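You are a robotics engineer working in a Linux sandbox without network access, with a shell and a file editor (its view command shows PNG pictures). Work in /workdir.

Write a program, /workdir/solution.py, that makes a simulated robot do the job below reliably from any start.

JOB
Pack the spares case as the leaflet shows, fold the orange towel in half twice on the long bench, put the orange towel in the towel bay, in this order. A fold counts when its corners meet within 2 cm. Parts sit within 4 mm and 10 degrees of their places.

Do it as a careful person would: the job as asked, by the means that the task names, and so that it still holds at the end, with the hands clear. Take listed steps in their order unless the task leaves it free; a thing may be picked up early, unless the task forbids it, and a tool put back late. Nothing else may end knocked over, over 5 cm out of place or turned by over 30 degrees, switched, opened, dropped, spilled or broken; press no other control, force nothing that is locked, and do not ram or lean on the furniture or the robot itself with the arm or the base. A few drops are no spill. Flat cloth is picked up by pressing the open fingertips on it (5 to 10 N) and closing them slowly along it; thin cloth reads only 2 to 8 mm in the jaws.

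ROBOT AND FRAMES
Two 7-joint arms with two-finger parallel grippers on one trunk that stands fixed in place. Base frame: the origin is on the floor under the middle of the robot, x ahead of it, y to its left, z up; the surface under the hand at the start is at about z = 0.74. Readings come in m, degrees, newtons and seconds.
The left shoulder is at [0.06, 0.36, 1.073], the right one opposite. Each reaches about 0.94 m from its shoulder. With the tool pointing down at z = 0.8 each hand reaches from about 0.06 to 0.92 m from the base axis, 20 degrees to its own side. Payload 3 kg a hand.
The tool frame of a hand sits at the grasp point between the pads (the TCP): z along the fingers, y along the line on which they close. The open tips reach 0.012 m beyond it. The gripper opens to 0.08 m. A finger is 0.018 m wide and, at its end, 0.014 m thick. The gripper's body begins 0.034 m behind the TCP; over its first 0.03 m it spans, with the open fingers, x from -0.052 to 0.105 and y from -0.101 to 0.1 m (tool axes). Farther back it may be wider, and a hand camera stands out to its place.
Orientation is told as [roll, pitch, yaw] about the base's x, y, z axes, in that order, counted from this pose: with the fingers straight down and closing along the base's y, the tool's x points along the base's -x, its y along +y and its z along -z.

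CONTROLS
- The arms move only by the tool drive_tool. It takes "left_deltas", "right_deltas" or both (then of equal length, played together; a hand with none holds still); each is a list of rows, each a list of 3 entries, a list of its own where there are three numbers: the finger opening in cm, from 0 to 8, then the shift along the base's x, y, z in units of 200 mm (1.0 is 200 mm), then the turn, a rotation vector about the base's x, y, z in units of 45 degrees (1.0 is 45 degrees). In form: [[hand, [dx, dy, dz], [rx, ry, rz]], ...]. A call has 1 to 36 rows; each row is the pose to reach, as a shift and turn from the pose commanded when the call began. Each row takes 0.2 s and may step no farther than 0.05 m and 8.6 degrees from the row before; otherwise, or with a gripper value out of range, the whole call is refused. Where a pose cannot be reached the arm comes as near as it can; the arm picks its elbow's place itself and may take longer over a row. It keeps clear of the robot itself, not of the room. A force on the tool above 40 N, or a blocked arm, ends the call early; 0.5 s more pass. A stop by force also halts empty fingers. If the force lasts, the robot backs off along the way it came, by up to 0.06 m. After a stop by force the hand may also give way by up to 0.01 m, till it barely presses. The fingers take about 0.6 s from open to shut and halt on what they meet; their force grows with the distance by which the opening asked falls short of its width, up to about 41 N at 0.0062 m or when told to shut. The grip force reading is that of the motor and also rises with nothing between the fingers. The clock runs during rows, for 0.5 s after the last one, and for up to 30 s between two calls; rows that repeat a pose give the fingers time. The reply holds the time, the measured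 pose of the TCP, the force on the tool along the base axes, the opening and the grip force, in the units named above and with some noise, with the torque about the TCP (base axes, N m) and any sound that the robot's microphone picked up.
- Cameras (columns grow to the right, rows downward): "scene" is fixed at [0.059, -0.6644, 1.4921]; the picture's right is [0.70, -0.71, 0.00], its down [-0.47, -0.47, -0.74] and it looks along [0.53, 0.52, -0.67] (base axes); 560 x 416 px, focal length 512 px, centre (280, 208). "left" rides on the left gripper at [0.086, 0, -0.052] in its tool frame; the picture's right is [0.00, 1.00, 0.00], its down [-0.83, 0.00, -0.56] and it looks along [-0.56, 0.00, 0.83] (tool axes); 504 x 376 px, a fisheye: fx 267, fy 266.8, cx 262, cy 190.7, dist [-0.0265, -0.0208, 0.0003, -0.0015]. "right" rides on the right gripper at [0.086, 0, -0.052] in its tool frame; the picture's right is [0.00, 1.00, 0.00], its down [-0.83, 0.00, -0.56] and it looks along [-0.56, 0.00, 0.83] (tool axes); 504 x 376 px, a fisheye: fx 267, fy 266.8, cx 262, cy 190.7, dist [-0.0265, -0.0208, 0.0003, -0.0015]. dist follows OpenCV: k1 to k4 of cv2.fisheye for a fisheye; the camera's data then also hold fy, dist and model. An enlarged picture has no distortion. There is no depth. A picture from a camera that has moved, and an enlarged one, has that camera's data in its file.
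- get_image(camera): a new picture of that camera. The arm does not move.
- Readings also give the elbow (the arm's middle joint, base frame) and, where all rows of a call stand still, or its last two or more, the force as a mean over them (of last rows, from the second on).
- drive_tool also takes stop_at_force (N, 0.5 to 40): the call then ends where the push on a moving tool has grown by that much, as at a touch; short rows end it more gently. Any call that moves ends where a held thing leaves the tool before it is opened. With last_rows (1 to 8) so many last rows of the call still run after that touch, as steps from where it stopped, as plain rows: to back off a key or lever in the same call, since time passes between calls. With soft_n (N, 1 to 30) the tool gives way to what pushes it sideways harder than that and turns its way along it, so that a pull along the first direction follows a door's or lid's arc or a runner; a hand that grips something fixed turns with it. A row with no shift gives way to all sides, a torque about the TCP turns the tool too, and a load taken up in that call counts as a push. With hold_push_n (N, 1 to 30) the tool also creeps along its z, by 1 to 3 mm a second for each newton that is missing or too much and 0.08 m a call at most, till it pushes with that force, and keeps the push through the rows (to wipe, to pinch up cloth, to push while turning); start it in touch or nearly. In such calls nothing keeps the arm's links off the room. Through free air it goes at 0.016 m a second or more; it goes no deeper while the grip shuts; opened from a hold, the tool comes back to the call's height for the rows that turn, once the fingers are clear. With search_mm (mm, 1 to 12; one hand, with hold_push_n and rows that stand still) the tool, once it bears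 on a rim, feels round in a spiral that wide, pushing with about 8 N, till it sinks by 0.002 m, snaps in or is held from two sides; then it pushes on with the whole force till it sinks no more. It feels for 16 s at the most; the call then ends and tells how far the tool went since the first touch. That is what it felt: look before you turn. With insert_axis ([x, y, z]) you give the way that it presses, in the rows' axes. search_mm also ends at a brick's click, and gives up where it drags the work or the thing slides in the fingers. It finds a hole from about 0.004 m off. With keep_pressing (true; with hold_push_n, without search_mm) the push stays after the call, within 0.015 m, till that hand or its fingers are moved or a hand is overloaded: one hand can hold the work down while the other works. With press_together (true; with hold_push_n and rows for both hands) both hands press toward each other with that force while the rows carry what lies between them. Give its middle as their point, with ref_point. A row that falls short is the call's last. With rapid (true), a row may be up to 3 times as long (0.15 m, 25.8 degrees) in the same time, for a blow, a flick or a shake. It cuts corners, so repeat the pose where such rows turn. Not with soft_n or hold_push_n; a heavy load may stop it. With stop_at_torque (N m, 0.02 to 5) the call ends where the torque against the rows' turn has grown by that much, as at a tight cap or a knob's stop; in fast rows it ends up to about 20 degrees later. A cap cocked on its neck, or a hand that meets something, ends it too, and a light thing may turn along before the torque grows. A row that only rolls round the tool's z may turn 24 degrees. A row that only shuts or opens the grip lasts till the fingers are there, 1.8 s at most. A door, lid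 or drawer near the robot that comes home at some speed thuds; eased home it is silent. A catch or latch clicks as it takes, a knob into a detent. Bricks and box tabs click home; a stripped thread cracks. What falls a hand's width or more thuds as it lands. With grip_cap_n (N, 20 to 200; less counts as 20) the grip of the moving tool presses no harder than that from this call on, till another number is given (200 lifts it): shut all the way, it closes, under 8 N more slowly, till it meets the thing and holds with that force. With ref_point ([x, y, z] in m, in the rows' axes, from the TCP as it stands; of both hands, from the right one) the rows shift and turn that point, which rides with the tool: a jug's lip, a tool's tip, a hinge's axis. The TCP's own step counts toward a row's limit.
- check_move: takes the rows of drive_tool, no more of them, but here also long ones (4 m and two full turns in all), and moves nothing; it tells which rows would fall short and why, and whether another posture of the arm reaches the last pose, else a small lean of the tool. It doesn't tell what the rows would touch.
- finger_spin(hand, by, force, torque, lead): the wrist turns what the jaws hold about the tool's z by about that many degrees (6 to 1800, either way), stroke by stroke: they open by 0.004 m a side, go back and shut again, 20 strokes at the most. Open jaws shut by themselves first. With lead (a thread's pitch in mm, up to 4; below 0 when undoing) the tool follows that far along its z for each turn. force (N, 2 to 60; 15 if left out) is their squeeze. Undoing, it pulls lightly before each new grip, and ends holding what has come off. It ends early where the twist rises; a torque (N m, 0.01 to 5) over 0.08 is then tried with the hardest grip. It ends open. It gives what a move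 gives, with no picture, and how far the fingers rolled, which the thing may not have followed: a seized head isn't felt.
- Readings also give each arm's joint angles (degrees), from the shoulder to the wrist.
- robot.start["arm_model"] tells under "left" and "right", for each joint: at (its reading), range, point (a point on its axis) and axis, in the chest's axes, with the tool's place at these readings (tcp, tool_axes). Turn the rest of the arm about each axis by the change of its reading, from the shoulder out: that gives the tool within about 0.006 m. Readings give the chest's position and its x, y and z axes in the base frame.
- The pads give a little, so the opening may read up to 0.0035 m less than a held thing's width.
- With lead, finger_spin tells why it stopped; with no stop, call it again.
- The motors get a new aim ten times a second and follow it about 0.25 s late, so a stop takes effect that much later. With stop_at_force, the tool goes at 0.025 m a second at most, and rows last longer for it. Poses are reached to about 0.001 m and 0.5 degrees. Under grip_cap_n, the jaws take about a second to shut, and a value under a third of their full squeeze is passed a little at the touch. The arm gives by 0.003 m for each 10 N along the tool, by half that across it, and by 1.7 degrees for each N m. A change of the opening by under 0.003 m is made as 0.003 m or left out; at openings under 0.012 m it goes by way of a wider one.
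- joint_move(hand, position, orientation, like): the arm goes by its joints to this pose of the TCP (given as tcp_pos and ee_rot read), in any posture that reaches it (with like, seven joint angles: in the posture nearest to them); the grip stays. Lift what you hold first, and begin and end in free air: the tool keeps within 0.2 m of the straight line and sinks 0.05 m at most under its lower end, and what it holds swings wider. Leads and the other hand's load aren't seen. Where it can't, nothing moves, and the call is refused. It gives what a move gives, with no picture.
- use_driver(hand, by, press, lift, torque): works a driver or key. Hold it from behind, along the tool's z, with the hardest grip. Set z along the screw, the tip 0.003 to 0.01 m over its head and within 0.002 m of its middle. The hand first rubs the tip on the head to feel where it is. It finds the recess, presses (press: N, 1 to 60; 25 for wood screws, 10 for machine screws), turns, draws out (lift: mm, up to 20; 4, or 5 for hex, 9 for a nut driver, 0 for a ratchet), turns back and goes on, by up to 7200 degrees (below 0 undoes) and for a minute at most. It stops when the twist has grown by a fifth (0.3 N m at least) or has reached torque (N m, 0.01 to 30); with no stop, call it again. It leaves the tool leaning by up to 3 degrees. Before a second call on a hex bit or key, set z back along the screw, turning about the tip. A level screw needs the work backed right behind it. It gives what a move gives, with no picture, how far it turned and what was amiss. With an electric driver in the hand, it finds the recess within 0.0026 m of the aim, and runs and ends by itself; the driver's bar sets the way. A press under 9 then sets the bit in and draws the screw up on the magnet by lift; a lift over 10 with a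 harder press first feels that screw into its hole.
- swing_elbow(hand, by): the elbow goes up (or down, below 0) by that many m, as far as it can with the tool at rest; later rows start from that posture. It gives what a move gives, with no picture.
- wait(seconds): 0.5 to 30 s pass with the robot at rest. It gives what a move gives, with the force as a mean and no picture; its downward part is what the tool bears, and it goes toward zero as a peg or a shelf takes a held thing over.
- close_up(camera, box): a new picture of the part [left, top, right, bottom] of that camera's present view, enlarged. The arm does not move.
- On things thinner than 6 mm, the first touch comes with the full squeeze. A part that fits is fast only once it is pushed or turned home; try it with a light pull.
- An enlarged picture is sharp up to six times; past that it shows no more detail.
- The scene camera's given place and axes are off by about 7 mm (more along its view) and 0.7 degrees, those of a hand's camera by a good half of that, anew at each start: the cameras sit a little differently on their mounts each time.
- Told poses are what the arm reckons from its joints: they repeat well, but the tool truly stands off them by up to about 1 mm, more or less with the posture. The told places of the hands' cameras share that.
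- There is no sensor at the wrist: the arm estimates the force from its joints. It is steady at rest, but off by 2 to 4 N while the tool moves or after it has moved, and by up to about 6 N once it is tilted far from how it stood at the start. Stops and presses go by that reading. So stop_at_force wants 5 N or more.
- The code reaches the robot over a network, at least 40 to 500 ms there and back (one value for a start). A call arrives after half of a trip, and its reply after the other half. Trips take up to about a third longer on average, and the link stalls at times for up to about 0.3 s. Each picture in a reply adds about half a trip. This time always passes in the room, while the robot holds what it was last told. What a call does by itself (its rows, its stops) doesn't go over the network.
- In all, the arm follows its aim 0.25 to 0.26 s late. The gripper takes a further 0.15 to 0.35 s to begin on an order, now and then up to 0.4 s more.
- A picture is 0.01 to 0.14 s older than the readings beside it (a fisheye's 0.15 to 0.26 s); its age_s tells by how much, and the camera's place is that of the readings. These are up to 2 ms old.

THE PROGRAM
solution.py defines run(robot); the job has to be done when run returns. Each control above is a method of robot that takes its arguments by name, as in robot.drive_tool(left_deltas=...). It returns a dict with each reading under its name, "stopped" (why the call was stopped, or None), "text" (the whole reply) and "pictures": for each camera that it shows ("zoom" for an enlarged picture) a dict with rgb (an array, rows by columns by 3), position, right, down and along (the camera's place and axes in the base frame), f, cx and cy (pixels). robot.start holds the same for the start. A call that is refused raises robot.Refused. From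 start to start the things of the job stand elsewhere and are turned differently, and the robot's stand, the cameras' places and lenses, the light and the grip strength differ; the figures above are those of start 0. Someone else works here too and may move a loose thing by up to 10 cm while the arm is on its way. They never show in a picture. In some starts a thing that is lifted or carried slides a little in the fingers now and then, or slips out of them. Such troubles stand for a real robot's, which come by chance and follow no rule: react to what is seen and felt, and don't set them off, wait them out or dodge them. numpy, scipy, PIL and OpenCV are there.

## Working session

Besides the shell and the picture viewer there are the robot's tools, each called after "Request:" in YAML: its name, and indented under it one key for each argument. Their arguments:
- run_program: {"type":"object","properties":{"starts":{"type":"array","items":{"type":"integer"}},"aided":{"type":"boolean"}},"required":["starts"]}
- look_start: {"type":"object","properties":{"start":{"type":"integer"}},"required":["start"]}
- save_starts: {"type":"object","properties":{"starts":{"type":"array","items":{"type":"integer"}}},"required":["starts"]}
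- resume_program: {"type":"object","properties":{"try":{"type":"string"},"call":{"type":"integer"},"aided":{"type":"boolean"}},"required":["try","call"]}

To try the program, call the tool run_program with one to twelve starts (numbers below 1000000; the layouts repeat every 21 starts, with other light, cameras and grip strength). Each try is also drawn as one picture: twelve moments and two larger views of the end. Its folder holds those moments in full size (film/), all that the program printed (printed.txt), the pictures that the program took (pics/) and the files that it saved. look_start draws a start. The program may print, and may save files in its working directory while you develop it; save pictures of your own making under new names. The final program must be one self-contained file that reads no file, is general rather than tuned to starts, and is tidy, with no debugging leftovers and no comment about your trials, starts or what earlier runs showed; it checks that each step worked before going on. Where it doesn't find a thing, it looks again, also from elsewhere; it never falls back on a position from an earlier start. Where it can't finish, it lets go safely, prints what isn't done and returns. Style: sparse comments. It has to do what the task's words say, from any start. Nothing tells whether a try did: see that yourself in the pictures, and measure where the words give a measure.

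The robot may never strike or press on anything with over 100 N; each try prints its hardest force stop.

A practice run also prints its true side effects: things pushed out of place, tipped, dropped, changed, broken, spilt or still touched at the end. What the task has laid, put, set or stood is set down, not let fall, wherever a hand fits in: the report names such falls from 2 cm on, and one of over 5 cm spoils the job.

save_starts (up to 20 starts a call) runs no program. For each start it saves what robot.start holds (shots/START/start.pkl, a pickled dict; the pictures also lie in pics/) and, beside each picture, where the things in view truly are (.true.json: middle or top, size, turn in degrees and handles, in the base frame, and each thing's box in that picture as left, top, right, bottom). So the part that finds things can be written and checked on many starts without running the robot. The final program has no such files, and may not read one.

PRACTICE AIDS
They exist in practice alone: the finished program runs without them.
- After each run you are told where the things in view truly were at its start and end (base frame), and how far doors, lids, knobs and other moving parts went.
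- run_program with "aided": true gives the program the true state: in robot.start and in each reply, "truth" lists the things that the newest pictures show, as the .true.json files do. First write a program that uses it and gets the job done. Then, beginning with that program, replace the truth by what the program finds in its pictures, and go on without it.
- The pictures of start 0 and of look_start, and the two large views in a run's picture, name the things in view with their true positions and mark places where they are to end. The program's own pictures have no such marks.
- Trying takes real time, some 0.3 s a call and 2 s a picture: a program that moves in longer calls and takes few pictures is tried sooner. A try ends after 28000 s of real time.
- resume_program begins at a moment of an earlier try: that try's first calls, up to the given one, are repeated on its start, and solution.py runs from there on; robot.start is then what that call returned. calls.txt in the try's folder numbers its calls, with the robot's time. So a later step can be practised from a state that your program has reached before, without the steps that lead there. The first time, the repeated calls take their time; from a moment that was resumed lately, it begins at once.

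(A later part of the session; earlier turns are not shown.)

```bash
cd /workdir; for n in 551 552 619 620 633 634; do grep "^$n " runs/093_start0/drive.txt | grep -o "\[[-0-9., ]*\])" | tr '\n' ' '; echo; done; grep "^66[34] " runs/085*/drive.txt | cut -c1-520; sed -n 1,400p src/50_planning.py
```

```text
[13.8, 28.3, 23.1, 136.9, -42.7, 19.2, -5.0]) [2.8, 22.5, 14.8, 147.9, -38.3, 9.5, -46.1]) 
[19.3, 29.3, 16.1, 134.8, -50.4, 17.2, 1.2]) [16.9, 26.5, -0.7, 144.9, -48.3, 0.6, -35.4]) 
[15.2, 27.8, 22.5, 138.0, -41.2, 18.8, -4.2]) [24.2, 20.4, 0.3, 151.1, -6.3, 5.7, -70.2]) 
[17.7, 29.6, 19.8, 137.0, -44.2, 17.3, -1.7]) [26.1, 23.7, -1.5, 150.2, -7.1, 2.9, -69.3]) 
[14.8, 28.3, 23.4, 137.4, -43.5, 19.3, -1.7]) [15.9, 21.1, 5.4, 149.8, -19.1, 6.6, -61.3]) 
[17.3, 30.5, 20.0, 135.9, -46.8, 17.6, 0.7]) [19.8, 24.6, 1.4, 147.9, -21.2, 3.9, -59.0]) 
# ---------------------------------------------------------------- planning how to move a part

def hand_skin():
    """Points on the shut gripper, and the way each of them goes as it opens."""
    points, ways = [], []
    for k, (low, high) in enumerate(hand_boxes(0)):
        spacing = 0.006 if k < 4 else 0.011 if k in (4, 6, 7, 8) else 0.02
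        grid = np.array(list(itertools.product(*[np.linspace(a, b, int((b - a) / spacing) + 2) for a, b in zip(low, high)])))
        grid = grid[(grid == high).any(1) | (grid == low)[:, :2].any(1)]
        points.append(grid)
        ways.append(np.tile([0, 0.5 * np.sign(low[1] + high[1]) * (k < 4), 0], (len(grid), 1)))
    return np.float32(np.concatenate(points)), np.float32(np.concatenate(ways))


class Terrain:
    """The height of all that is on the bench but one part, with a narrow and with a wide margin round it."""
    CELL, CORNER, SIZE = 0.001, np.array([0.0, -1.0]), (1800, 1300)
    SKIN, WAYS = hand_skin()

    def __init__(self, site, without):
        height = np.full(self.SIZE, BENCH, np.float32)

        def paint(points):
            cells = np.int32((points[:, :2] - self.CORNER) / self.CELL)
            cv2.fillConvexPoly(height, cv2.convexHull(cells), float(points[:, 2].max()))

        paint(site.board.corners(BOARD_TOP))
        paint(site.case.corners(RIM))
        paint(site.case.world(box_corners([-0.094, -0.171, FOAM], [0.094, -0.011, FOAM])))
        paint(site.case.world(box_corners([-0.093, -0.006, FLOOR], [0.093, 0.171, FLOOR])))
        pieces = [part.world(shape.rings[i:i + 2].reshape(-1, 3)) for shape, part in site.parts.items()
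                  if shape is not without for i in range(len(shape.materials))]
        part = site.parts[without]
        if len(site.towel):
            on_top = norm((site.towel - part.centre)[:, :2]).min() < 0.03
            pieces.append(site.towel * [1, 1, 0] + (part.bottom() - 0.008 if on_top else BENCH + 0.06) * UP)
        if site.leaflet:
            pieces += [site.leaflet.world(box_corners([-0.225, -0.11 + 0.134 * t, 0], [0.225, 0.11, BENCH + 0.03 + 0.265 * t]))
                       for t in np.linspace(0, 1, 10)]
        for piece in sorted(pieces, key=lambda piece: piece[:, 2].max()):
            paint(piece)
        self.heights = np.dstack([cv2.dilate(height, cv2.getStructuringElement(cv2.MORPH_ELLIPSE, (size, size)))
                                  for size in (3, 11)])

    def headroom(self, points):
        cells = np.int32((points[..., :2] - np.float32(self.CORNER)) / self.CELL)
        under = self.heights[cells[..., 1].clip(0, self.SIZE[0] - 1), cells[..., 0].clip(0, self.SIZE[1] - 1)]
        return (points[..., 2:] - under).min(-2)

    def clearance(self, p, R, openings):
        """For stacks of poses: how far the hand could sink, with the narrow and with the wide margin."""
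        points = self.SKIN + np.float32(openings).reshape(-1, 1, 1) * self.WAYS
        return self.headroom(points @ np.float32(R).transpose(0, 2, 1) + np.float32(p)[:, None])

    def cost(self, hand, p, R, openings, lenient=False):
        """For stacks of poses that the hand comes down to: a cost, infinite where it cannot."""
        load = np.maximum(strain(hand, p, R, 0.202), strain(hand, p * [1, 1, 0] + SAFE * UP, R, 0.202))
        cost = np.where((load < 0.85 + 0.1 * lenient) & (R[:, 2, 2] < -0.3), np.maximum(load - 0.45, 0) ** 2 * 3, np.inf)
        for chunk in np.array_split(np.nonzero(cost < np.inf)[0], len(p) // 500 + 1):
            narrow, wide = self.clearance(p[chunk], R[chunk], openings[chunk]).T
            cost[chunk] += np.where(narrow > 0.0015 - 0.003 * lenient, 0.3 * ramp(wide, 0.003, 0)
                                    + 0.25 * ramp(narrow, 0.006, 0.0015) + ramp(narrow, 0.0015, -0.0015), np.inf)
        return cost


class Holds:
    """Ways to hold a shape: poses of the tool in its frame, the widths there and all over, and a cost for each."""

    def __init__(self, p, R, width, girth, cost):
        self.p, self.R, self.width, self.girth, self.cost = p, R, width, girth, cost

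    def __getitem__(self, which):
        return Holds(self.p[which], self.R[which], self.width[which], self.girth[which], self.cost[which])

    def above_bench(self, shape, axes):
        """Which holds keep the hand off the bench while the shape rests on it in some axes."""
        corners = np.concatenate([box_corners(*box) for box in hand_boxes(0.03)])
        lowest = self.p @ axes[2] + (axes[2] @ self.R @ corners.T).min(1)
        return lowest > 0.0015 - shape.depth(axes)

    def poses(self, centres, axes):
        """The tool's poses for each hold (rows) with the part in each of some poses."""
        return centres + np.einsum("mij,nj->nmi", axes, self.p), axes @ self.R[:, None]

    def costs(self, hand, terrain, centres, axes, play, lenient=False):
        p, R = self.poses(centres, axes)
        openings = np.repeat(self.girth + 2 * play, len(axes))
        return terrain.cost(hand, p.reshape(-1, 3), R.reshape(-1, 3, 3), openings, lenient).reshape(p.shape[:2])


def find_holds(shape, pitches, asides):
    """The holds at some angles to the shape's axis, with the TCP on the axis or some way back from it."""
    yaw, pitch, level, aside = np.array(list(itertools.product(
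        [0] if shape.round else [0, 90], pitches, np.arange(0.008, shape.height + 0.009, 0.002) - shape.height / 2, asides))).T
    R = np.array([tool(*angles) for angles in zip(yaw, pitch)])
    p = level[:, None] * UP - aside[:, None] * unit(R[..., 2] * [1, 1, 0])
    widths = 2 * (shape.widths[0] + shape.widths[1] * (yaw[:, None] > 0))
    girth = widths.max(1)
    x, _, z = np.moveaxis((shape.levels[:, None] * UP - p[:, None]) @ R, -1, 0)
    depth = np.min([0.009 - np.abs(x), TIP - z, z + 0.008], axis=0)
    width = (widths * (depth > -0.001)).max(1)
    touch = ramp(depth, 0.0005, 0.005) * (widths > width[:, None] - (0.007 if shape.soft else 0.0012))
    grip = np.minimum(touch.sum(1) * shape.height / len(shape.levels), 0.009)
    lever = np.abs(touch @ shape.levels) / (touch.sum(1) + 1e-6) * np.abs(np.sin(np.radians(pitch)))
    clear = hand_gaps(p, R, 0.08, shape.skin)[:, 4:].min(1) > 0.005
    grip = grip * clear * (width > 0.008) * (width > 0.5 * girth)
    slant = np.abs(pitch) * (np.abs(pitches).min() == 0)
    cost = 0.6 * (1 - grip / grip.max()) + 4 * lever + 8 * aside + 0.008 * slant + 0.3 * (yaw > 0)
    holds = Holds(p, R, width, girth, cost + 0.3 * (width < 0.75 * widths.max(1)))
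    return holds[grip > (0.5 if shape.soft else 0.25) * grip.max()]


def end_holds(shape):
    """The holds on a lying shape's two ends."""
    downs = [[1.0, 0, 0]] if shape.round else [[0, 1.0, 0], [0, -1.0, 0]]
    options = list(itertools.product(downs, (UP, -UP), (0, 0.004, 0.008), (0, -0.004, 0.004)))
    R = np.array([np.c_[np.cross(across, down), across, down] for down, across, _, _ in options])
    p = np.array([axes @ [aside, 0, -back] for axes, (_, _, back, aside) in zip(R, options)])
    width = np.full(len(p), shape.height)
    return Holds(p, R, width, width, 30 * norm(p))


def turns(shape):
    """The turns about its axis that leave a shape as it is."""
    return np.array([spin(yaw) for yaw in range(0, 360, 15 if shape.round else 180)])


def levelled(part):
    """The part with its y axis level, if it is round."""
    if not part.shape.round:
        return part.axes
    y = unit(np.cross(UP, part.axis)) if 3 < part.tilt() < 177 else unit(np.cross(part.axis, [1, 0, 0]))
    return np.c_[np.cross(y, part.axis), y, part.axis]


class Goals:
    """Poses in which a part may be let go, with a cost for each."""

    def __init__(self, centres, axes, cost, in_case):
        self.centres, self.axes = np.repeat(centres, len(axes), axis=0), np.tile(axes, (len(centres), 1, 1))
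        self.cost, self.in_case, self.play = np.repeat(cost, len(axes)), in_case, 0.003 if in_case else 0.007

    def costs(self, hand, terrain, holds, lenient=False):
        return self.cost + holds.costs(hand, terrain, self.centres, self.axes, self.play, lenient)


def pocket_goals(site, shape):
    """In the pocket, or a little short of its floor where the fingers have no room."""
    seat, short = site.seat(shape), np.array([0, 0.003, 0.006, 0.008])
    return Goals(seat.centre + short[:, None] * UP, seat.axes @ turns(shape), 30 * short, True)


def bench_goals(site, shape, postures):
    """On free spots of the bench that the right hand reaches well."""
    spots = site.spots(0.02)
    others = np.concatenate([site.towel] + [part.skin() for other, part in site.parts.items() if other is not shape])
    room = np.minimum(site.room(spots), norm(spots[:, None, :2] - others[::3, :2]).min(1))
    load = strain("right", spots + 0.04 * UP, np.tile(tool(45), (len(spots), 1, 1)))
    cost = 8 * np.maximum(0.075 - room, 0) + np.maximum(load - 0.4, 0) + 0.2 * norm(spots - at(site.board.centre, BENCH))
    chosen = []
    for i in np.argsort(cost):
        if room[i] > 0.035 and len(chosen) < 8 and all(norm(spots[i] - spots[k]) > 0.06 for k in chosen):
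            chosen.append(i)
    axes = np.array([spin(yaw) @ R for yaw in range(0, 360, 20) for R in postures])
    return Goals(spots[chosen] + shape.depth(axes[0]) * UP, axes, cost[chosen], False)


class Move:
    """A hand, its hold on a part, its pose at the pick, and where the part is to go."""

    def __init__(self, cost, hand, hold, pose, goals, goal):
        self.cost, self.hand, self.hold, self.pose, self.goals, self.goal = cost, hand, hold, pose, goals, goal
        self.width, self.girth = hold.width[0], hold.girth[0]


def best_move(hand, terrain, part, holds, goals, shunned):
    """The cheapest way for a hand to take a part to one of some goals, or None."""
    axes = levelled(part) @ turns(part.shape)
    p, R = holds.poses(part.centre, axes)
    picks = holds.cost[:, None] + holds.costs(hand, terrain, part.centre, axes, PLAY) + 0.4 * np.abs(R[..., 2, 1])
    for other in shunned:
        picks += 0.5 * (norm(p - other[0]) < 0.008) * (norm(R - other[1]).max(-1) < 0.4)
    best = None
    for i in np.argsort(picks.min(1))[:60]:
        if not picks[i].min() + goals.cost.min() < (best.cost if best else np.inf):
            break
        q, S = (stack[0] for stack in holds[[i]].poses(goals.centres, goals.axes))
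        total = (picks[i][:, None] + goals.costs(hand, terrain, holds[[i]])
                 + 0.0005 * angle(R[i, :, None, :, 0], S[:, :, 0]))
        j, k = np.unravel_index(total.argmin(), total.shape)
        if total[j, k] < (best.cost if best else np.inf):
            best = Move(total[j, k], hand, holds[[i]], (p[i, j], R[i, j]), goals, (q[k], S[k]))
    return best


def plan_move(site, terrain, part, shunned):
    """Into the pocket if one move does it; else upright on the bench; else lying there, ready to be set upright."""
    shape, tilt = part.shape, part.tilt()
    standing, lying = [np.eye(3)], [lean(side) @ spin(0 if shape.round else 90) for side in (90, -90)]

    def holds_for(postures, pitches, asides):
        holds = find_holds(shape, pitches, asides)
        return holds[np.any([holds.above_bench(shape, axes) for axes in postures], axis=0)]

    def options():
        righting = holds_for(standing, (55, 62, 70, -35, -40), np.arange(0, 0.0115, 0.0016))
        if tilt < 50:
            yield 0, ["right"], holds_for(standing, (0, 12, -12, 24, -24, 35), [0]), pocket_goals(site, shape)
            yield 1, SIDE, holds_for(standing, (0, 15, -15, 30, -30, 45), [0]), bench_goals(site, shape, standing)
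            return
        if tilt < 125:
            yield 0, SIDE, righting, bench_goals(site, shape, standing)
        goals = bench_goals(site, shape, lying)
        ready = righting[np.any([righting.above_bench(shape, axes) for axes in lying], axis=0)]
        ready = ready[np.argsort(ready.cost)[:16]]
        goals.cost += np.min([ready.costs(hand, terrain, goals.centres, goals.axes, PLAY) for hand in SIDE], axis=(0, 1))
        pitches = (90, -90, 75, -75, 105, -105) if tilt < 125 else (145, 140, -125, -120)
        yield 1.5, SIDE, holds_for(lying, pitches, np.arange(0, 0.009, 0.002)), goals
        yield 2, SIDE, end_holds(shape), goals

    best, least = None, np.inf
    for penalty, hands, holds, goals in options():
        for move in filter(None, [best_move(hand, terrain, part, holds, goals, shunned) for hand in hands]):
            if move.cost + penalty < least:
                best, least = move, move.cost + penalty
        if least < 1.25:
            break
    return best
```

```bash
cd /workdir; grep -n "mouthp\|moutmo\|lower\|TROUBLE" runs/093_start0/log.txt | grep -v "END\|INSPECT" | cut -c1-230 | sed -n 1,60p
```

```text
4:[26]   find mouthpiece mouthpiece c[0.3557 0.0779 0.7521] tilt 85.4 sc 0.93 con 0.56 m 1.06 odds -0.05 sup 0.64 | err [-1.3  0.9  1.1] ttilt 84
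24:[56]   lower left 3.7 [-5.1, -2.0, 0.1] stopped in row 4 (right hand): the force on the tool changed by as muc
42:[85] PLAN t=156 mouthpiece right cost 1.18 hold [ 0.  8. 40.] pitch 90 w 42.0 bench [0.351 0.059 0.762] [ 0.404 -0.     0.759]
43:[87]   confirm mouthpiece c[0.3567 0.077  0.7515] tilt 82.9 sc 1.00 con 0.57 m 1.23 odds -0.05 sup 0.87 | err [-0.3 -0.   0.5] ttilt 84
45:[93]   held mouthpiece c[0.3997 0.0199 0.7585] tilt 90.4 sup 0.00 | err [-0.3 -2.1  1.5] ttilt 91 shift(tool) [-0.1  0.  -0.6] swing 0.3 con 0.15
46:[95]   lower left 3.8 [-0.7, -3.3, -0.5] stopped in row 4 (right hand): the force on the tool changed by as muc
47:[97]   placed mouthpiece c[0.4015 0.0196 0.7514] tilt 89.8 sup 0.00 | err [ 0.5 -4.4  0.4] ttilt 84
48:[97] PLAN t=182 mouthpiece right cost 1.07 hold [ 0.  5. 42.] pitch 70 w 42.0 bench [ 0.405 -0.003  0.756] [0.457 0.024 0.782]
49:[99]   confirm mouthpiece c[0.4022 0.0189 0.7527] tilt 93.0 sc 0.57 con 0.32 m 0.76 odds -0.05 sup 0.54 | err [ 1.2 -5.1  1.7] ttilt 84
50:[102] TROUBLE in pick : the part is not gripped
51:[104] SEARCH mouthpiece
52:[110]   find mouthpiece mouthpiece c[0.3961 0.0363 0.7509] tilt 84.6 sc 1.00 con 0.60 m 1.12 odds -0.05 sup 0.77 | err [ 0.1  0.3 -0.1] ttilt 84
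53:[110] PLAN t=205 mouthpiece left cost 1.09 hold [-0. -5. 42.] pitch -35 w 42.0 bench [0.385 0.017 0.758] [0.403 0.024 0.782]
54:[113]   confirm mouthpiece c[0.3952 0.0375 0.7514] tilt 86.0 sc 1.05 con 0.65 m 1.11 odds -0.05 sup 0.96 | err [-0.8  1.5  0.4] ttilt 84
56:[117] TROUBLE in place : a move was cut short (stopped in row 3 (left hand): the held thing left the tool; the commanded pose is now the measured one)
57:[120] SEARCH mouthpiece
58:[126]   find mouthpiece mouthpiece c[0.4116 0.0168 0.7586] tilt 0.1 sc 0.58 con 0.29 m 0.76 odds 0.00 sup 0.31 | err [-1.4  1.8 -1.4] ttilt 72
59:[126] PLAN t=237 mouthpiece right cost 0.13 hold [ 0.  0. 30.] pitch 0 w 23.0 case [0.412 0.017 0.769] [ 0.446 -0.497  0.775]
60:[129]   confirm mouthpiece c[0.4116 0.0166 0.7596] tilt 0.0 sc 0.37 con 0.11 m 0.65 odds 0.00 sup 0.26 | err [-1.4  1.6 -0.4] ttilt 72
61:[129]   find mouthpiece None
63:[129] SEARCH mouthpiece
64:[136]   find mouthpiece None
65:[143]   find mouthpiece None
67:[151]   find mouthpiece None
71:[158]   find mouthpiece None
72:[165]   find mouthpiece None
78:[172]   find mouthpiece None
79:[178]   find mouthpiece None
80:[184]   find mouthpiece None
81:[190]   find mouthpiece None
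82:[196]   find mouthpiece None
83:[202]   find mouthpiece None
84:[202] TROUBLE in search : the mouthpiece is not in sight
85:[202] TROUBLE in pack : the mouthpiece is not in sight
105:[237] TROUBLE in place : a move was cut short (stopped in row 15 (right hand): the held thing left the tool; the commanded pose is now the measured one)
107:[245]   find mouthpiece None
111:[251]   find mouthpiece None
158:[312] SEARCH mouthpiece
160:[320]   find mouthpiece mouthpiece c[0.4123 0.0166 0.7585] tilt 0.1 sc 0.58 con 0.28 m 0.77 odds 0.00 sup 0.35 | err [-0.7  1.6 -1.5] ttilt 72
161:[320] PLAN t=644 mouthpiece left cost 0.05 hold [ 0.  0. 20.] pitch 0 w 23.0 bench [0.412 0.017 0.759] [0.4  0.02 0.76]
162:[322]   confirm mouthpiece c[0.4127 0.0182 0.7596] tilt 0.0 sc 0.55 con 0.17 m 0.96 odds 0.00 sup 0.29 | err [-0.3  3.2 -0.4] ttilt 72
165:[330]   lower left 2.9 [0.8, 0.2, 3.4] stopped in row 4 (left hand): the force on the tool changed by as much
166:[332]   placed mouthpiece c[0.3997 0.0195 0.7596] tilt 0.3 sup 0.00 | err [-0.3  4.5 -0.4] ttilt 72
167:[332] PLAN t=670 mouthpiece left cost 0.04 hold [ 0.  0. 20.] pitch 0 w 23.0 bench [0.4   0.019 0.76 ] [0.4  0.02 0.76]
168:[334]   confirm mouthpiece c[0.4    0.0183 0.7594] tilt 0.1 sc 0.57 con 0.20 m 0.93 odds 0.00 sup 0.36 | err [-0.   3.3 -0.6] ttilt 72
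170:[340]   held mouthpiece c[0.3993 0.0199 0.766 ] tilt 0.2 sup 0.00 | err [ 1.3  3.9 -0. ] ttilt 71 shift(tool) [-0.1 -0.2 -0.8] swing 0.0 con -0.04
171:[342]   lower left 2.9 [0.8, -0.3, 2.2] stopped in row 4 (left hand): the force on the tool changed by as much
172:[344]   placed mouthpiece c[0.3998 0.0202 0.7596] tilt 0.5 sup 0.00 | err [-0.2  5.2 -0.4] ttilt 72
173:[344] PLAN t=691 mouthpiece left cost 0.04 hold [ 0.  0. 20.] pitch 0 w 23.0 bench [0.4  0.02 0.76] [0.4  0.02 0.76]
174:[346]   confirm mouthpiece c[0.4002 0.0196 0.7597] tilt 0.1 sc 0.52 con 0.13 m 0.97 odds 0.00 sup 0.30 | err [ 0.2  4.6 -0.3] ttilt 72
176:[352]   held mouthpiece c[0.3998 0.0194 0.7666] tilt 0.1 sup 0.00 | err [0.8 4.4 0.6] ttilt 72 shift(tool) [-0.1 -0.4 -1.6] swing 0.1 con -0.04
177:[354]   lower left 3.1 [0.3, 1.3, 0.3] stopped in row 4 (left hand): the force on the tool changed by as much
178:[356]   placed mouthpiece c[0.4005 0.0196 0.7596] tilt 0.3 sup 0.00 | err [ 2.5  3.6 -0.4] ttilt 72
179:[356] PLAN t=713 mouthpiece left cost 0.04 hold [ 0.  0. 20.] pitch 0 w 23.0 bench [0.4  0.02 0.76] [0.4  0.02 0.76]
180:[358]   confirm mouthpiece c[0.3997 0.0201 0.7592] tilt 0.1 sc 0.55 con 0.16 m 0.98 odds 0.00 sup 0.30 | err [ 1.7  4.1 -0.8] ttilt 72
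182:[364]   held mouthpiece c[0.3997 0.0195 0.77  ] tilt 5.2 sup 0.00 | err [2.7 5.5 4. ] ttilt 72 shift(tool) [ 0.1 -0.4 -4.6] swing 5.5 con -0.05
183:[366]   lower left 2.9 [0.1, 0.3, 0.6] stopped in row 4 (left hand): the force on the tool changed by as much
184:[368]   placed mouthpiece c[0.4001 0.0201 0.7596] tilt 0.2 sup 0.00 | err [ 3.1  5.1 -0.4] ttilt 72
185:[368] PLAN t=734 mouthpiece left cost 0.04 hold [ 0.  0. 20.] pitch 0 w 23.0 bench [0.4  0.02 0.76] [0.4  0.02 0.76]
186:[370]   confirm mouthpiece c[0.3992 0.0206 0.759 ] tilt 0.1 sc 0.55 con 0.16 m 0.98 odds 0.00 sup 0.38 | err [ 2.2  5.6 -1. ] ttilt 72
```

```bash
cd /workdir; python3 - <<'EOF'
import pickle,glob
s=pickle.load(open(glob.glob('shots/0/start.pkl')[0],'rb'))
m=s['arm_model']['right']
print(m.keys() if isinstance(m,dict) else type(m))
for j in m['joints']: print(j)
EOF
grep -h "^66[234] " runs/085*/drive.txt | cut -c1-620; grep -n "mouthpiece" -B1 -A8 src/20_shapes.py | head -60
```

```text
dict_keys(['at', 'range', 'point', 'axis', 'slides', 'tcp', 'tool_axes'])
126-], [
127:    Shape("mouthpiece", (-58, -97, 9.5), "pink", [
128-        (0, 0, 6.8, "hole"), (0, 5, 6.8, "pink"), (0, 8.2, 6.8, "pink"), (20, 8.2, 6.8, "pink"),
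129-        (28.3, 11.5, 13.3, "pink"), (29.5, 11.5, 13.3, "lug"), (29.5, 3, 18, "lug"), (39, 3, 18, "lug"), (39, 0, 18, None)]),
130-    Shape("marker beacon", (62, -97, 12.5), "red", turned(
131-        (0, 0, "black"), (0, 10.9, "black"), (36.7, 10.9, "steel"), (43.8, 11.5, "steel"), (45, 9.9, "red"), (54, 10, "red"),
132-        (58.8, 8.4, "red"), (61.4, 5, "red"), (62.2, 0, None))),
133-    Shape("defog bottle", (6, -97, 15.3), "teal", turned(
134-        (0, 0, "teal"), (0, 12, "teal"), (1.7, 13.8, "teal"), (45.3, 13.8, "teal"), (54.7, 8.2, "white"),
135-        (69, 8.3, "white"), (69, 0, None))),Traceback (most recent call last):
  File "<stdin>", line 5, in <module>
KeyError: 'joints'
```

```bash
cd /workdir; cat src/20_shapes.py | sed -n 1,205p; cat src/40_finding.py
```

```text
# ---------------------------------------------------------------- the parts

MATERIALS = ["blue", "orange", "green", "pink", "red", "teal", "brass", "purple", "black", "white", "steel", "hole"]
TWO_FACED = "brass", "purple"


class Shape:
    """A part turned from a profile of (height, radius, stretch along x, material up to the next row), in mm."""

    def __init__(self, name, pocket, key, profile):
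        self.name = name
        self.pocket = np.array(pocket) / 1000
        self.key = key
        self.materials = [row[3] for row in profile[:-1]]
        self.z, self.r, self.stretch = np.array([row[:3] for row in profile], float).T / 1000
        self.height = self.z.max()
        self.z -= self.height / 2
        self.radius = (self.r + self.stretch).max()
        self.round = not self.stretch.any()
        self.soft = key == "pink"
        self.rings = np.array([self.ring(i, np.radians(np.arange(7.5, 360, 15))) for i in range(len(self.z))])
        self.levels = np.linspace(-self.height / 2, self.height / 2, 140)
        rising = self.z + 1e-9 * np.arange(len(self.z))
        self.widths = [np.interp(self.levels.clip(rising[0] + 1e-5, rising[-1] - 1e-5), rising, w)
                       for w in (self.r, self.stretch)]
        self.skin = np.concatenate([self.level_ring(z) for z in np.linspace(-0.5, 0.5, int(self.height / 0.006) + 2)
                                    * self.height] + [self.rings[self.r.argmax(), ::2], [[0, 0, self.height / 2]]])
        self.dots, self.normals, self.kinds = self.surface()

    def ring(self, i, t):
        c = np.cos(t)
        return np.c_[np.sign(c) * self.stretch[i] + self.r[i] * c, self.r[i] * np.sin(t), np.full(len(t), self.z[i])]

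    def width_at(self, z):
        return [np.interp(z, self.levels, w) for w in self.widths]

    def depth(self, axes):
        """How far the shape reaches below its middle in some axes."""
        return -(self.rings.reshape(-1, 3) @ axes[2]).min()

    def level_ring(self, z):
        r, stretch = self.width_at(z)
        t = np.radians(np.arange(15, 360, 30))
        return np.c_[np.sign(np.cos(t)) * stretch + r * np.cos(t), r * np.sin(t), np.full(len(t), z)]

    def holds(self, points, margin=0.0):
        r, stretch = self.width_at(points[..., 2])
        off = np.hypot(np.maximum(np.abs(points[..., 0]) - stretch, 0), points[..., 1])
        return (np.abs(points[..., 2]) < self.height / 2 + margin) & (off < r + margin)

    def facing(self, i, t, eye):
        """Positive where the band above row i faces the eye."""
        dz, dr, ds = (w[i + 1] - w[i] for w in (self.z, self.r, self.stretch))
        normals = np.c_[np.cos(t) * dz, np.sin(t) * dz, -dr - np.abs(np.cos(t)) * ds]
        return np.sum(unit(normals) * unit(eye - self.ring(i, t)), 1)

    def outline(self, eye):
        """Points and tangents of the edges that show from an eye, all in the part's own frame."""
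        points, tangents = [], []
        fine = np.radians(np.arange(1.0, 362, 2))
        for i, material in enumerate(self.materials):
            if material == "lug":
                break
            length = self.z[i + 1] - self.z[i]
            if length > 0.002:
                front = self.facing(i, fine, eye) > 0
                t = fine[:-1][front[1:] != front[:-1]] + np.radians(1)
                count = int(length / 0.0015)
                for a, b in zip(self.ring(i, t), self.ring(i + 1, t)):
                    points.append(a + (b - a) * (np.arange(count)[:, None] + 0.5) / count)
                    tangents.append(np.tile(unit(b - a), (count, 1)))
        for i in range(1, len(self.materials)):
            below, above = self.materials[i - 1:i + 1]
            if below == "lug":
                break
            count = int(np.pi * self.r[i] / 0.003) * 4
            t = (np.arange(count) + 0.5) * 2 * np.pi / count
            ring, along = self.ring(i, t), np.c_[-np.sin(t), np.cos(t), 0 * t]
            if self.stretch[i]:
                side = np.tile(np.linspace(-0.9, 0.9, 10) * self.stretch[i], 2)
                t = np.r_[t, np.repeat([np.pi / 2, -np.pi / 2], 10)]
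                ring = np.r_[ring, np.c_[side, self.r[i] * np.sin(t[count:]), np.full(20, self.z[i])]]
                along = np.r_[along, np.tile([1.0, 0, 0], (20, 1))]
            lower, upper = self.facing(i - 1, t, eye) > 0, self.facing(i, t, eye) > 0
            shown = (lower != upper) | (lower & (below != above) & (above != "lug"))
            points.append(ring[shown])
            tangents.append(along[shown])
        points, tangents = np.concatenate(points), np.concatenate(tangents)
        ray = points[:, None] + unit(eye - points)[:, None] * np.arange(0.001, 0.06, 0.0015)[:, None]
        free = ~self.holds(ray, -0.0003).any(1)
        return points[free], tangents[free]

    def surface(self):
        """Sample points with their normals (as long as the area they stand for) and their materials."""
        spacing = np.sqrt(self.radius * (self.height + self.radius)) / 6.5
        points, normals, kinds = [], [], []
        for i, material in enumerate(self.materials):
            dz, dr, ds = (w[i + 1] - w[i] for w in (self.z, self.r, self.stretch))
            rows = max(round(np.hypot(dz, dr) / spacing), 1)
            for row, share in enumerate((np.arange(rows) + 0.5) / rows):
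                r, stretch = self.r[i] + share * dr, self.stretch[i] + share * ds
                count = max(round((2 * np.pi * r + 4 * stretch) / spacing), 3)
                t = (np.arange(count) + row / 2) * 2 * np.pi / count
                points.append(np.c_[(r + stretch) * np.cos(t), r * np.sin(t), np.full(count, self.z[i] + share * dz)])
                normals.append(np.c_[dz * r * np.cos(t), dz * (r + stretch) * np.sin(t),
                                     np.full(count, -dr * (r + stretch / 2))] * 2 * np.pi / count / rows)
                kinds += [self.key if material == "lug" else material] * count
                if material == "lug" and dz:
                    normals[-1] *= np.abs(np.cos(t))[:, None] > 0.7
        return np.concatenate(points), np.concatenate(normals), np.array([MATERIALS.index(kind) for kind in kinds])


def turned(*rows):
    return [(z, r, 0, material) for z, r, material in rows]


# The leaflet's steps 2 to 4, with each part's pocket in the case's frame (x, y, half width; mm).
STEPS = [[
    Shape("line spool", (60, -41, 22.2), "blue", turned(
        (0, 0, "hole"), (0, 8.9, "blue"), (0, 20.5, "blue"), (3.6, 20.5, "blue"), (3.6, 17.9, "white"), (22.3, 17.9, "blue"),
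        (22.3, 20.5, "blue"), (26, 20.5, "blue"), (26, 8.9, "hole"), (26, 0, None))),
    Shape("seal pot", (0, -41, 17), "orange", turned(
        (0, 0, "white"), (0, 15.3, "white"), (30.9, 15.3, "orange"), (40, 15.4, "orange"), (40, 0, None))),
    Shape("grease pot", (-62, -41, 21), "green", turned(
        (0, 0, "white"), (0, 19.3, "white"), (23, 19.3, "green"), (32, 19.4, "green"), (32, 0, None))),
], [
    Shape("mouthpiece", (-58, -97, 9.5), "pink", [
        (0, 0, 6.8, "hole"), (0, 5, 6.8, "pink"), (0, 8.2, 6.8, "pink"), (20, 8.2, 6.8, "pink"),
        (28.3, 11.5, 13.3, "pink"), (29.5, 11.5, 13.3, "lug"), (29.5, 3, 18, "lug"), (39, 3, 18, "lug"), (39, 0, 18, None)]),
    Shape("marker beacon", (62, -97, 12.5), "red", turned(
        (0, 0, "black"), (0, 10.9, "black"), (36.7, 10.9, "steel"), (43.8, 11.5, "steel"), (45, 9.9, "red"), (54, 10, "red"),
        (58.8, 8.4, "red"), (61.4, 5, "red"), (62.2, 0, None))),
    Shape("defog bottle", (6, -97, 15.3), "teal", turned(
        (0, 0, "teal"), (0, 12, "teal"), (1.7, 13.8, "teal"), (45.3, 13.8, "teal"), (54.7, 8.2, "white"),
        (69, 8.3, "white"), (69, 0, None))),
], [
    Shape("valve insert", (25, -145, 12.6), "brass", turned(
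        (0, 0, "hole"), (0, 4.5, "brass"), (0, 9.6, "brass"), (1.2, 11.1, "brass"), (24, 11.1, "brass"), (24, 8.5, "black"),
        (24, 6.5, "brass"), (24, 4.4, "hole"), (24, 0, None))),
    Shape("valve stopper", (-25, -145, 12.6), "black", turned(
        (0, 0, "black"), (0, 9.6, "black"), (1.5, 10.9, "black"), (15.8, 10.9, "black"), (15.8, 14.6, "black"),
        (29.2, 14.6, "black"), (30, 13.6, "black"), (30, 0, None))),
    Shape("inflator nipple", (68, -145, 9.2), "steel", turned(
        (0, 0, "steel"), (0, 5, "steel"), (9, 5, "steel"), (9, 7.7, "steel"), (27.5, 7.7, "steel"), (29, 4.4, "steel"),
        (43, 4.2, "steel"), (43, 1.8, "hole"), (43, 0, None))),
    Shape("torch battery", (-68, -145, 10.5), "purple", turned(
        (0, 0, "hole"), (0, 6, "purple"), (0, 9, "purple"), (64.5, 9, "purple"), (64.5, 5.5, "hole"),
        (64.5, 0, None))),
]]
SHAPES = [shape for step in STEPS for shape in step]


class Part:
    """A shape at a pose: its middle and its axes, and the height below which it is hidden."""

    def __init__(self, shape, centre, axes, sunk=0.0):
        self.shape, self.centre, self.axes, self.sunk = shape, np.array(centre, float), axes, sunk
        self.axis = axes[:, 2]
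        self.support = 0.0

    def world(self, points):
        return points @ self.axes.T + self.centre

    def local(self, points):
        return (points - self.centre) @ np.linalg.inv(self.axes).T

    def skin(self):
        return self.world(self.shape.skin)

    def bottom(self):
        return self.centre[2] - self.shape.depth(self.axes)

    def tilt(self):
        return angle(self.axis, UP)

    def moved(self, x):
        return Part(self.shape, self.centre + x[:3], turn(x[3:6]) @ self.axes, self.sunk)

    def outline(self, eye):
        points, tangents = self.shape.outline(self.local(eye))
        shown = self.world(points)[:, 2] > self.sunk
        return points[shown], tangents[shown]

    def carried(self, source, target):
        """The part after the frame that holds it has gone from one pose to another."""
        change = target[1] @ source[1].T
        return Part(self.shape, target[0] + change @ (self.centre - source[0]), change @ self.axes)


def snap_part(part, views, reaches, prior):
    """Fit a part, with a little leeway in its proportions, to the edges in views; prior(part) gives further residuals."""
    def outline(x, view):
        return *part.moved(x).outline(view.eye), norm(view.eye - part.centre)

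    def project(x, view, points):
        girth = 1 + x[6] + x[7] * points[:, 2] / part.shape.height
        return view.project(part.moved(x).world(points * np.c_[girth, girth, np.full(len(girth), 1 + x[8])]))

    def held_back(x):
        return np.r_[x[:3] / 0.02, x[3:6] / 0.5, x[6:] / [0.006, 0.006, 0.003], prior(part.moved(x))]

    x, support = snap(np.zeros(9), views, outline, project, reaches, held_back)
    found = part.moved(x)
    found.support = mean_support(support)
    return found
# ---------------------------------------------------------------- finding the parts

def weigh(view, site):
    """Give a view its evidence: for each pixel and material, from -1 (bare background) to 1 (that material)."""
    tone, floor = view.tone(), view.on_plane(BENCH)
    bench = site.bench.distance(floor) < -0.003
    top = site.board.distance(view.on_plane(BOARD_TOP))
    board = top < 0.001
    case = np.minimum(site.case.distance(floor), site.case.distance(view.on_plane(RIM + 0.003))) < 0.001
    foam = (np.abs(site.case.local(view.on_plane(FOAM)) - FOAM_MIDDLE)[..., :2] < FOAM_HALF).all(-1)
    leaflet = view.cover(*[site.leaflet_hull()] if site.leaflet else [])
    bare = bench & ~(case | leaflet | view.hidden)
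    samples = (tone - board[..., None] * np.float32([-0.23, 0.27, 0.33]))[::4, ::4][bare[::4, ::4]]
    wood = site.wood[view.hand]
    samples = samples[norm(samples[:, :2] - wood[:2]) < 0.12]
    if len(samples) > 1000:
        wood = np.median(samples, axis=0)
    odds, light = classify(tone, wood), tone[..., 2] - float(wood[2])
    scale = view.focal[0] / norm(floor[view.shape[0] // 2, view.shape[1] // 2] - view.eye)
    rough = ramp(np.sqrt(blur((light - blur(light, 0.002 * scale)) ** 2, 0.0012 * scale)), 0.03, 0.07)
    orange = odds["orange"] + odds["towel"]
    labels, _ = ndimage.label(orange > 0.5)
    towel = (labels > 0) & (np.bincount(labels.ravel())[labels] > 0.002 * scale ** 2)
    grey = odds["grey"] + odds["brown"] * ramp(-light, 0.6, 1.0)
    dark = grey * ramp(-light, 0.3, 0.6)
    shades = light[foam & (dark > 0.5) & ~view.hidden]
    darker = foam * ramp(np.percentile(shades, 65) - light, 0.12, 0.3) if len(shades) > 2000 else 0
    odds.update(orange=orange, black=dark * (1 + 0.7 * darker), white=grey * ramp(light, -0.45, -0.1),
                steel=grey * np.where(top > 0.005, 1, rough * (top < -0.005)))
    plain = grey * (1 - rough) * ramp(light, -0.35, 0)
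    background = np.select(
        [towel, case, board, bench],
        [orange, odds["yellow"] + 0.7 * odds["brass"] + dark, plain, odds["wood"] + 0.5 * plain],
        odds["wood"] + odds["brown"] + odds["grey"])
    evidence = np.dstack([odds[name] - background if name != "hole" else 0 * light for name in MATERIALS])
    view.evidence = np.pad(np.float32(evidence * ~(leaflet | view.hidden)[..., None])[1:-1, 1:-1], ((1, 1), (1, 1), (0, 0)))
    view.scale = scale
    trace_edges(view, scale)


def trace_edges(view, scale):
    """Give a view its edges, as vectors at twice their angle."""
    soft = blur(view.colour(), max(0.0004 * scale, 0.6))
    dy, dx = np.gradient(soft, axis=(0, 1)) / (0.12 + soft.mean(-1, keepdims=True))
    doubled = np.dstack([(dx ** 2 - dy ** 2).sum(-1), (2 * dx * dy).sum(-1)])
    view.edges = np.float32(doubled / (norm(doubled)[..., None] + min(0.03, 75 / scale) ** 2) * ~view.hidden[..., None])


def match(shape, centres, postures, views):
    """How well the colours bear out the shape, for each of its postures (rows) at each of their centres."""
    score, middle, weights = 0, centres.reshape(-1, 3).mean(0), 1e-6
    for view in views:
        if view.sees(view.project(middle[None]))[0]:
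            areas = np.maximum(unit(view.eye - middle) @ postures @ shape.normals.T, 0)
            front = np.argsort(-areas, axis=1)[:, :len(shape.dots) // 2]
            dots = view.project(middle + np.einsum("nij,nkj->nki", postures, shape.dots[front]))
            shifts = view.project(centres) - view.project(middle)
            u, v = (np.int32(np.clip(dots[:, None, :, k] + shifts[..., k, None] + 0.5, 0, view.shape[1 - k] - 1))
                    for k in (0, 1))
            evidence = view.evidence[v, u, shape.kinds[front][:, None]]
            score += np.einsum("nck,nk->nc", evidence, np.take_along_axis(areas, front, 1)) * view.scale
            weights += view.scale
    return score / weights / (norm(shape.normals).sum() / 4) + np.zeros(centres.shape[:2])


def contour(part, views, shifts=np.zeros((1, 3))):
    """How well the pictures' edges run along the part's outline, from -1 to 1, for some shifts of the part."""
    score, count = np.zeros(len(shifts)), 30
    for view in views:
        points, tangents = part.outline(view.eye)
        pixels = view.project(part.world(points))
        seen = view.sees(pixels)
        if seen.any():
            x, y = unit(view.project(part.world(points + 1e-4 * tangents)) - pixels)[seen].T
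            moved = pixels[seen] + (view.project(part.centre + shifts) - view.project(part.centre))[:, None]
            score += (view.sample(view.edges, moved) * np.c_[y ** 2 - x ** 2, -2 * x * y]).sum((1, 2))
            count += seen.sum()
    return score / count


class Rest:
    """One way for a shape to rest: how likely it is, the height under it, its postures and what else must hold."""

    def __init__(self, odds, level, postures, rule=lambda part: [], give=0.0012, sunk=0.0):
        self.odds, self.level, self.postures = odds, level, np.array(postures)
        self.rule, self.give, self.sunk = rule, give, sunk

    def prior(self, part):
        return np.r_[(part.bottom() - self.level) / self.give, self.rule(part)]


def rests(shape, spot, site):
    standing = [spin(yaw) for yaw in ([0] if shape.round else range(0, 180, 15))]
    inverted = [R @ lean(180) for R in standing]
    lying = [[spin(yaw) @ lean(90) @ spin(90) for yaw in range(first, first + 180, 15)] for first in (0, 180)]
    edge, seat, found = site.board.distance(spot), site.seat(shape), []

    def plumb(part):
        astray = site.board.distance(part.centre) * (1 if part.bottom() > BENCH + 0.004 else -1)
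        return np.r_[part.axis[:2] / 0.01, max(astray, 0) / 0.002]

    def propped(part):
        foot = part.world(-shape.height / 2 * UP)
        return [np.cross(out, part.axis)[2] / 0.1,
                (at(foot - site.board.distance(foot) * out, BOARD_TOP) - foot) @ part.axis / 0.001]

    def seated(part):
        return np.r_[part.axis[:2] / 0.01, (part.centre - seat.centre)[:2] / 0.002]

    if norm((spot - seat.centre)[:2]) < shape.radius + 0.01:
        found.append(Rest(-0.05, FLOOR, [seat.axes], seated, sunk=FOAM + 0.001))
    for level in [BENCH] * int(edge > -0.02 and site.case.distance(spot) > -0.005) + [BOARD_TOP] * int(edge < 0.02):
        aside = 0.1 * (level > BENCH)
        found += [Rest(0, level, standing, plumb), Rest(-0.1 - aside, level, inverted, plumb)]
        found += [Rest(-0.05 - aside, level, half, lambda part: [part.axis[2] / 0.15]) for half in lying]
    if abs(edge) < 0.035 and shape.r[:3].max() > 0.012:
        out = unit([site.board.distance(spot + step) - edge for step in np.eye(3) * 1e-3])
        found.append(Rest(-0.06, BENCH, [turn(np.radians(18) * np.cross(UP, out)) @ R for R in standing], propped))
    if site.case.distance(spot) < 0.01 or norm(site.towel - spot).min(initial=1) < 0.05:
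        leaning = [turn(np.radians(30) * bearing(yaw)) @ R for yaw in range(0, 360, 45) for R in standing[::2]]
        foam = site.case.distance(spot) < 0 and site.case.local(spot)[1] < -0.01
        found += [Rest(-0.15, level, postures, give=0.008, sunk=FOAM * foam) for level in (FLOOR, FOAM, RIM + 0.005)
                  for postures in (standing + leaning, inverted, *lying)[:2 if foam and level == FLOOR else 4]]
    return found


def clues(shape, site, views, middle, reach, count):
    """Places where the views agree on the shape's telling colour."""
    steps = np.arange(-reach, reach, 0.004)
    grid = np.stack(np.meshgrid(middle[0] + steps, middle[1] + steps, BENCH + np.arange(0.008, 0.075, 0.011)), -1)
    total, sights = 0, 0
    for view in views:
        pixels = view.project(grid)
        image = blur(view.evidence[..., MATERIALS.index(shape.key)].clip(0, 1), 0.004 * view.scale)
        total += view.sample(image, pixels.reshape(len(steps), -1, 2)).reshape(grid.shape[:3])
        sights += view.sees(pixels.reshape(len(steps), -1, 2)).reshape(grid.shape[:3])
    mean = total / np.maximum(sights, min(len(views), 2.5)) * (site.bench.distance(grid) < 0.03)
    peaks = (mean == ndimage.maximum_filter(mean, (9, 9, 13))) & (mean > max(0.12, 0.3 * mean.max()))
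    return grid[peaks][np.argsort(-mean[peaks])[:count]]


def guess(shape, clue, rest, views):
    """The pose at rest that has the shape's telling colour near a clue and matches best."""
    key = shape.dots[shape.kinds == MATERIALS.index(shape.key)].mean(0)
    heights = np.array([shape.depth(axes) for axes in rest.postures])
    centres = (clue - rest.postures @ key) * [1, 1, 0] + (rest.level + heights)[:, None] * UP
    for reach, count in ((max(0.012, 0.35 * shape.height), 7), (0.004, 5)):
        options = centres[:, None] + offsets(reach, count)
        score = match(shape, options, rest.postures, views)
        centres = options[np.arange(len(options)), score.argmax(1)]
    dim, found = shape.key == "black" and rest.sunk > 0, []
    shifts = offsets(0.024, 41) if shape.key == "steel" else offsets(0.01, 15) if dim else offsets(0.005, 11)
    for best in np.argsort(-score.max(1))[:9 if dim else 1]:
        part = Part(shape, centres[best], rest.postures[best], rest.sunk)
        fits = contour(part, views, shifts) + 0.4 * match(shape, part.centre + shifts[None], part.axes[None], views)[0]
        found.append((fits.max() + rest.odds, part.moved(np.r_[shifts[fits.argmax()], 0, 0, 0])))
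    return max(found, key=lambda option: option[0])


def settle(part, rest, views, reaches):
    part = snap_part(Part(part.shape, part.centre, part.axes, rest.sunk), views, reaches, rest.prior)
    if part.shape.key == "blue" and part.tilt() > 100:
        part.axes, part.axis = part.axes @ lean(180), -part.axis
    part.rest, part.match = rest, match(part.shape, part.centre[None, None], part.axes[None], views)[0, 0]
    part.contour = contour(part, views)[0]
    part.score = part.contour + 0.4 * part.match + rest.odds - 0.01 * norm(rest.prior(part)) ** 2
    return part


def believable(part):
    if part.shape.key == "black" and part.sunk:
        return part.contour > 0.32 and part.match > -0.2
    return part.score - part.rest.odds > (0.3 if part.shape.key == "steel" else 0.5)


def find_part(shape, site, views, middle, reach):
    """The best pose of a shape near a point, or None."""
    spots, seat = list(clues(shape, site, views, middle, reach, 12 if shape.key == "steel" else 4)), site.seat(shape)
    spots += [seat.centre] * int(shape.key == "black" and norm(seat.centre - middle) < reach)
    options = [(*guess(shape, spot, rest, views), rest) for spot in spots for rest in rests(shape, spot, site)]
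    options.sort(key=lambda option: -option[0])
    parts = [settle(part, rest, views, [0.004, 0.002, 0.0015])
             for score, part, rest in options[:5] if score > options[0][0] - 0.3]
    return max(filter(believable, parts), key=lambda part: part.score, default=None)


def confirm(part, site, views):
    """The part fitted anew about where it should be, or None if it is not there."""
    def unlike(rest):
        return abs(angle(rest.postures[0][:, 2], UP) - part.tilt()) / 8 + norm(rest.prior(part))

    found = settle(part, min(rests(part.shape, part.centre, site), key=unlike), views, [0.004, 0.002, 0.0015, 0.001])
    return found if believable(found) else None


def orient(part, view):
    """Turn the insert or the battery end for end if the face in sight says so: on their tops the metal ends 6 mm out."""
    end = np.sign((view.eye - part.centre) @ part.axis)
    face = part.world(end * part.shape.height / 2 * UP)
    if part.shape.key not in TWO_FACED or angle(view.eye - face, end * part.axis) > 62:
        return part
    t = np.radians(np.arange(0, 360, 10))
    spots = face + (offsets(0.0028, 15)[:, None] + np.multiply.outer(
        [0.0053, 0.0066, 0.0072, 0.0081], np.c_[np.cos(t), np.sin(t), 0 * t])[:, None]) @ part.axes.T
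    pixels = view.project(spots)
    if view.sees(pixels).mean() < 0.9:
        return part
    rings = view.sample(view.tone()[..., 1], pixels).mean(-1)
    top = (rings[1] - rings[0]).max() + (rings[2] - rings[0]).max() - (rings[3] - rings[1]).max() > 0.55
    return part if top == (end > 0) else Part(part.shape, part.centre, part.axes @ lean(180), part.sunk)


def fit_held(part, view, squeeze):
    """Fit a part between the jaws, where it may have slid or swung; None if it is not there."""
    p, R = view.tool
    scale = 1 - (1 - squeeze) * np.abs(R[:, 1] @ part.axes).round()
    part = Part(part.shape, part.centre, part.axes * scale)
    trace_edges(view, view.focal[0] / norm(part.centre - view.eye))
    level = np.cross(R[:, 1], UP)
    shifts = np.array([x * level - z * UP for x in np.arange(-0.006, 0.0061, 0.001) for z in np.arange(-0.004, 0.02, 0.0008)])
    options = []
    for degrees in range(-40, 41, 8):
        swung = part.carried((p, R), (p, turn(np.radians(degrees) * R[:, 1]) @ R))
        score = contour(swung, [view], shifts) - 0.003 * abs(degrees) - 5 * norm(shifts) - 25 * np.abs(shifts @ level)
        options.append((score.max(), swung.moved(np.r_[shifts[score.argmax()], 0, 0, 0])))

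    def refine(start, give):
        def gripped(found):
            shift = found.world(part.local(p)) - p
            return np.r_[(found.centre - p) @ R[:, 1] / 0.0005, R[:, 1] @ (found.axes - part.axes) / 0.015,
                         shift @ level / (0.0004 + 0.0015 * (R[:, 2] @ level) ** 2) / give ** 0.25,
                         shift[2] / 0.002 / give, (found.axis - part.axis) / 0.012 / give]

        found = snap_part(start, [view], [0.003, 0.002, 0.0015, 0.001, 0.0007], gripped)
        found.contour = contour(found, [view])[0]
        return found

    stayed = refine(part, 1)
    starts = [stayed] + [start for _, start in sorted(options, key=lambda option: -option[0])[:2]]
    found = max((refine(start, 16) for start in starts), key=lambda found: found.contour)
    if norm(stayed.skin() - part.skin()).max() < 0.0025 and stayed.contour > found.contour - 0.12:
        found = stayed
    # One picture shows a swing poorly, so some of it is discounted.
    swung = swing(part.axis, found.axis)
    axes = turn(-unit(swung) * min(norm(swung) / 2, 0.1)) @ (found.axes / scale)
    return Part(part.shape, found.centre, axes) if found.contour > 0.25 else None


def masked(view, parts, target=None):
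    """A view without the pixels that parts cover; given a target, only the other parts before it count."""
    view = copy.copy(view)
    for part in parts:
        if not target or (part.shape is not target.shape
                          and norm((part.centre - view.eye)[:2]) < norm((target.centre - view.eye)[:2])):
            rings = part.shape.rings * 1.06
            view.hidden = view.hidden | view.cover(*[part.world(rings[i:i + 2].reshape(-1, 3)) for i in range(len(rings) - 1)])
    return view


def explain(part, views):
    """Take the evidence that a found part accounts for away from the others."""
    for view in views:
        area = blur(view.cover(part.world(part.shape.rings.reshape(-1, 3))), 0.002 * view.scale) > 0.08
        view.evidence[area] = np.minimum(view.evidence[area], 0)
```

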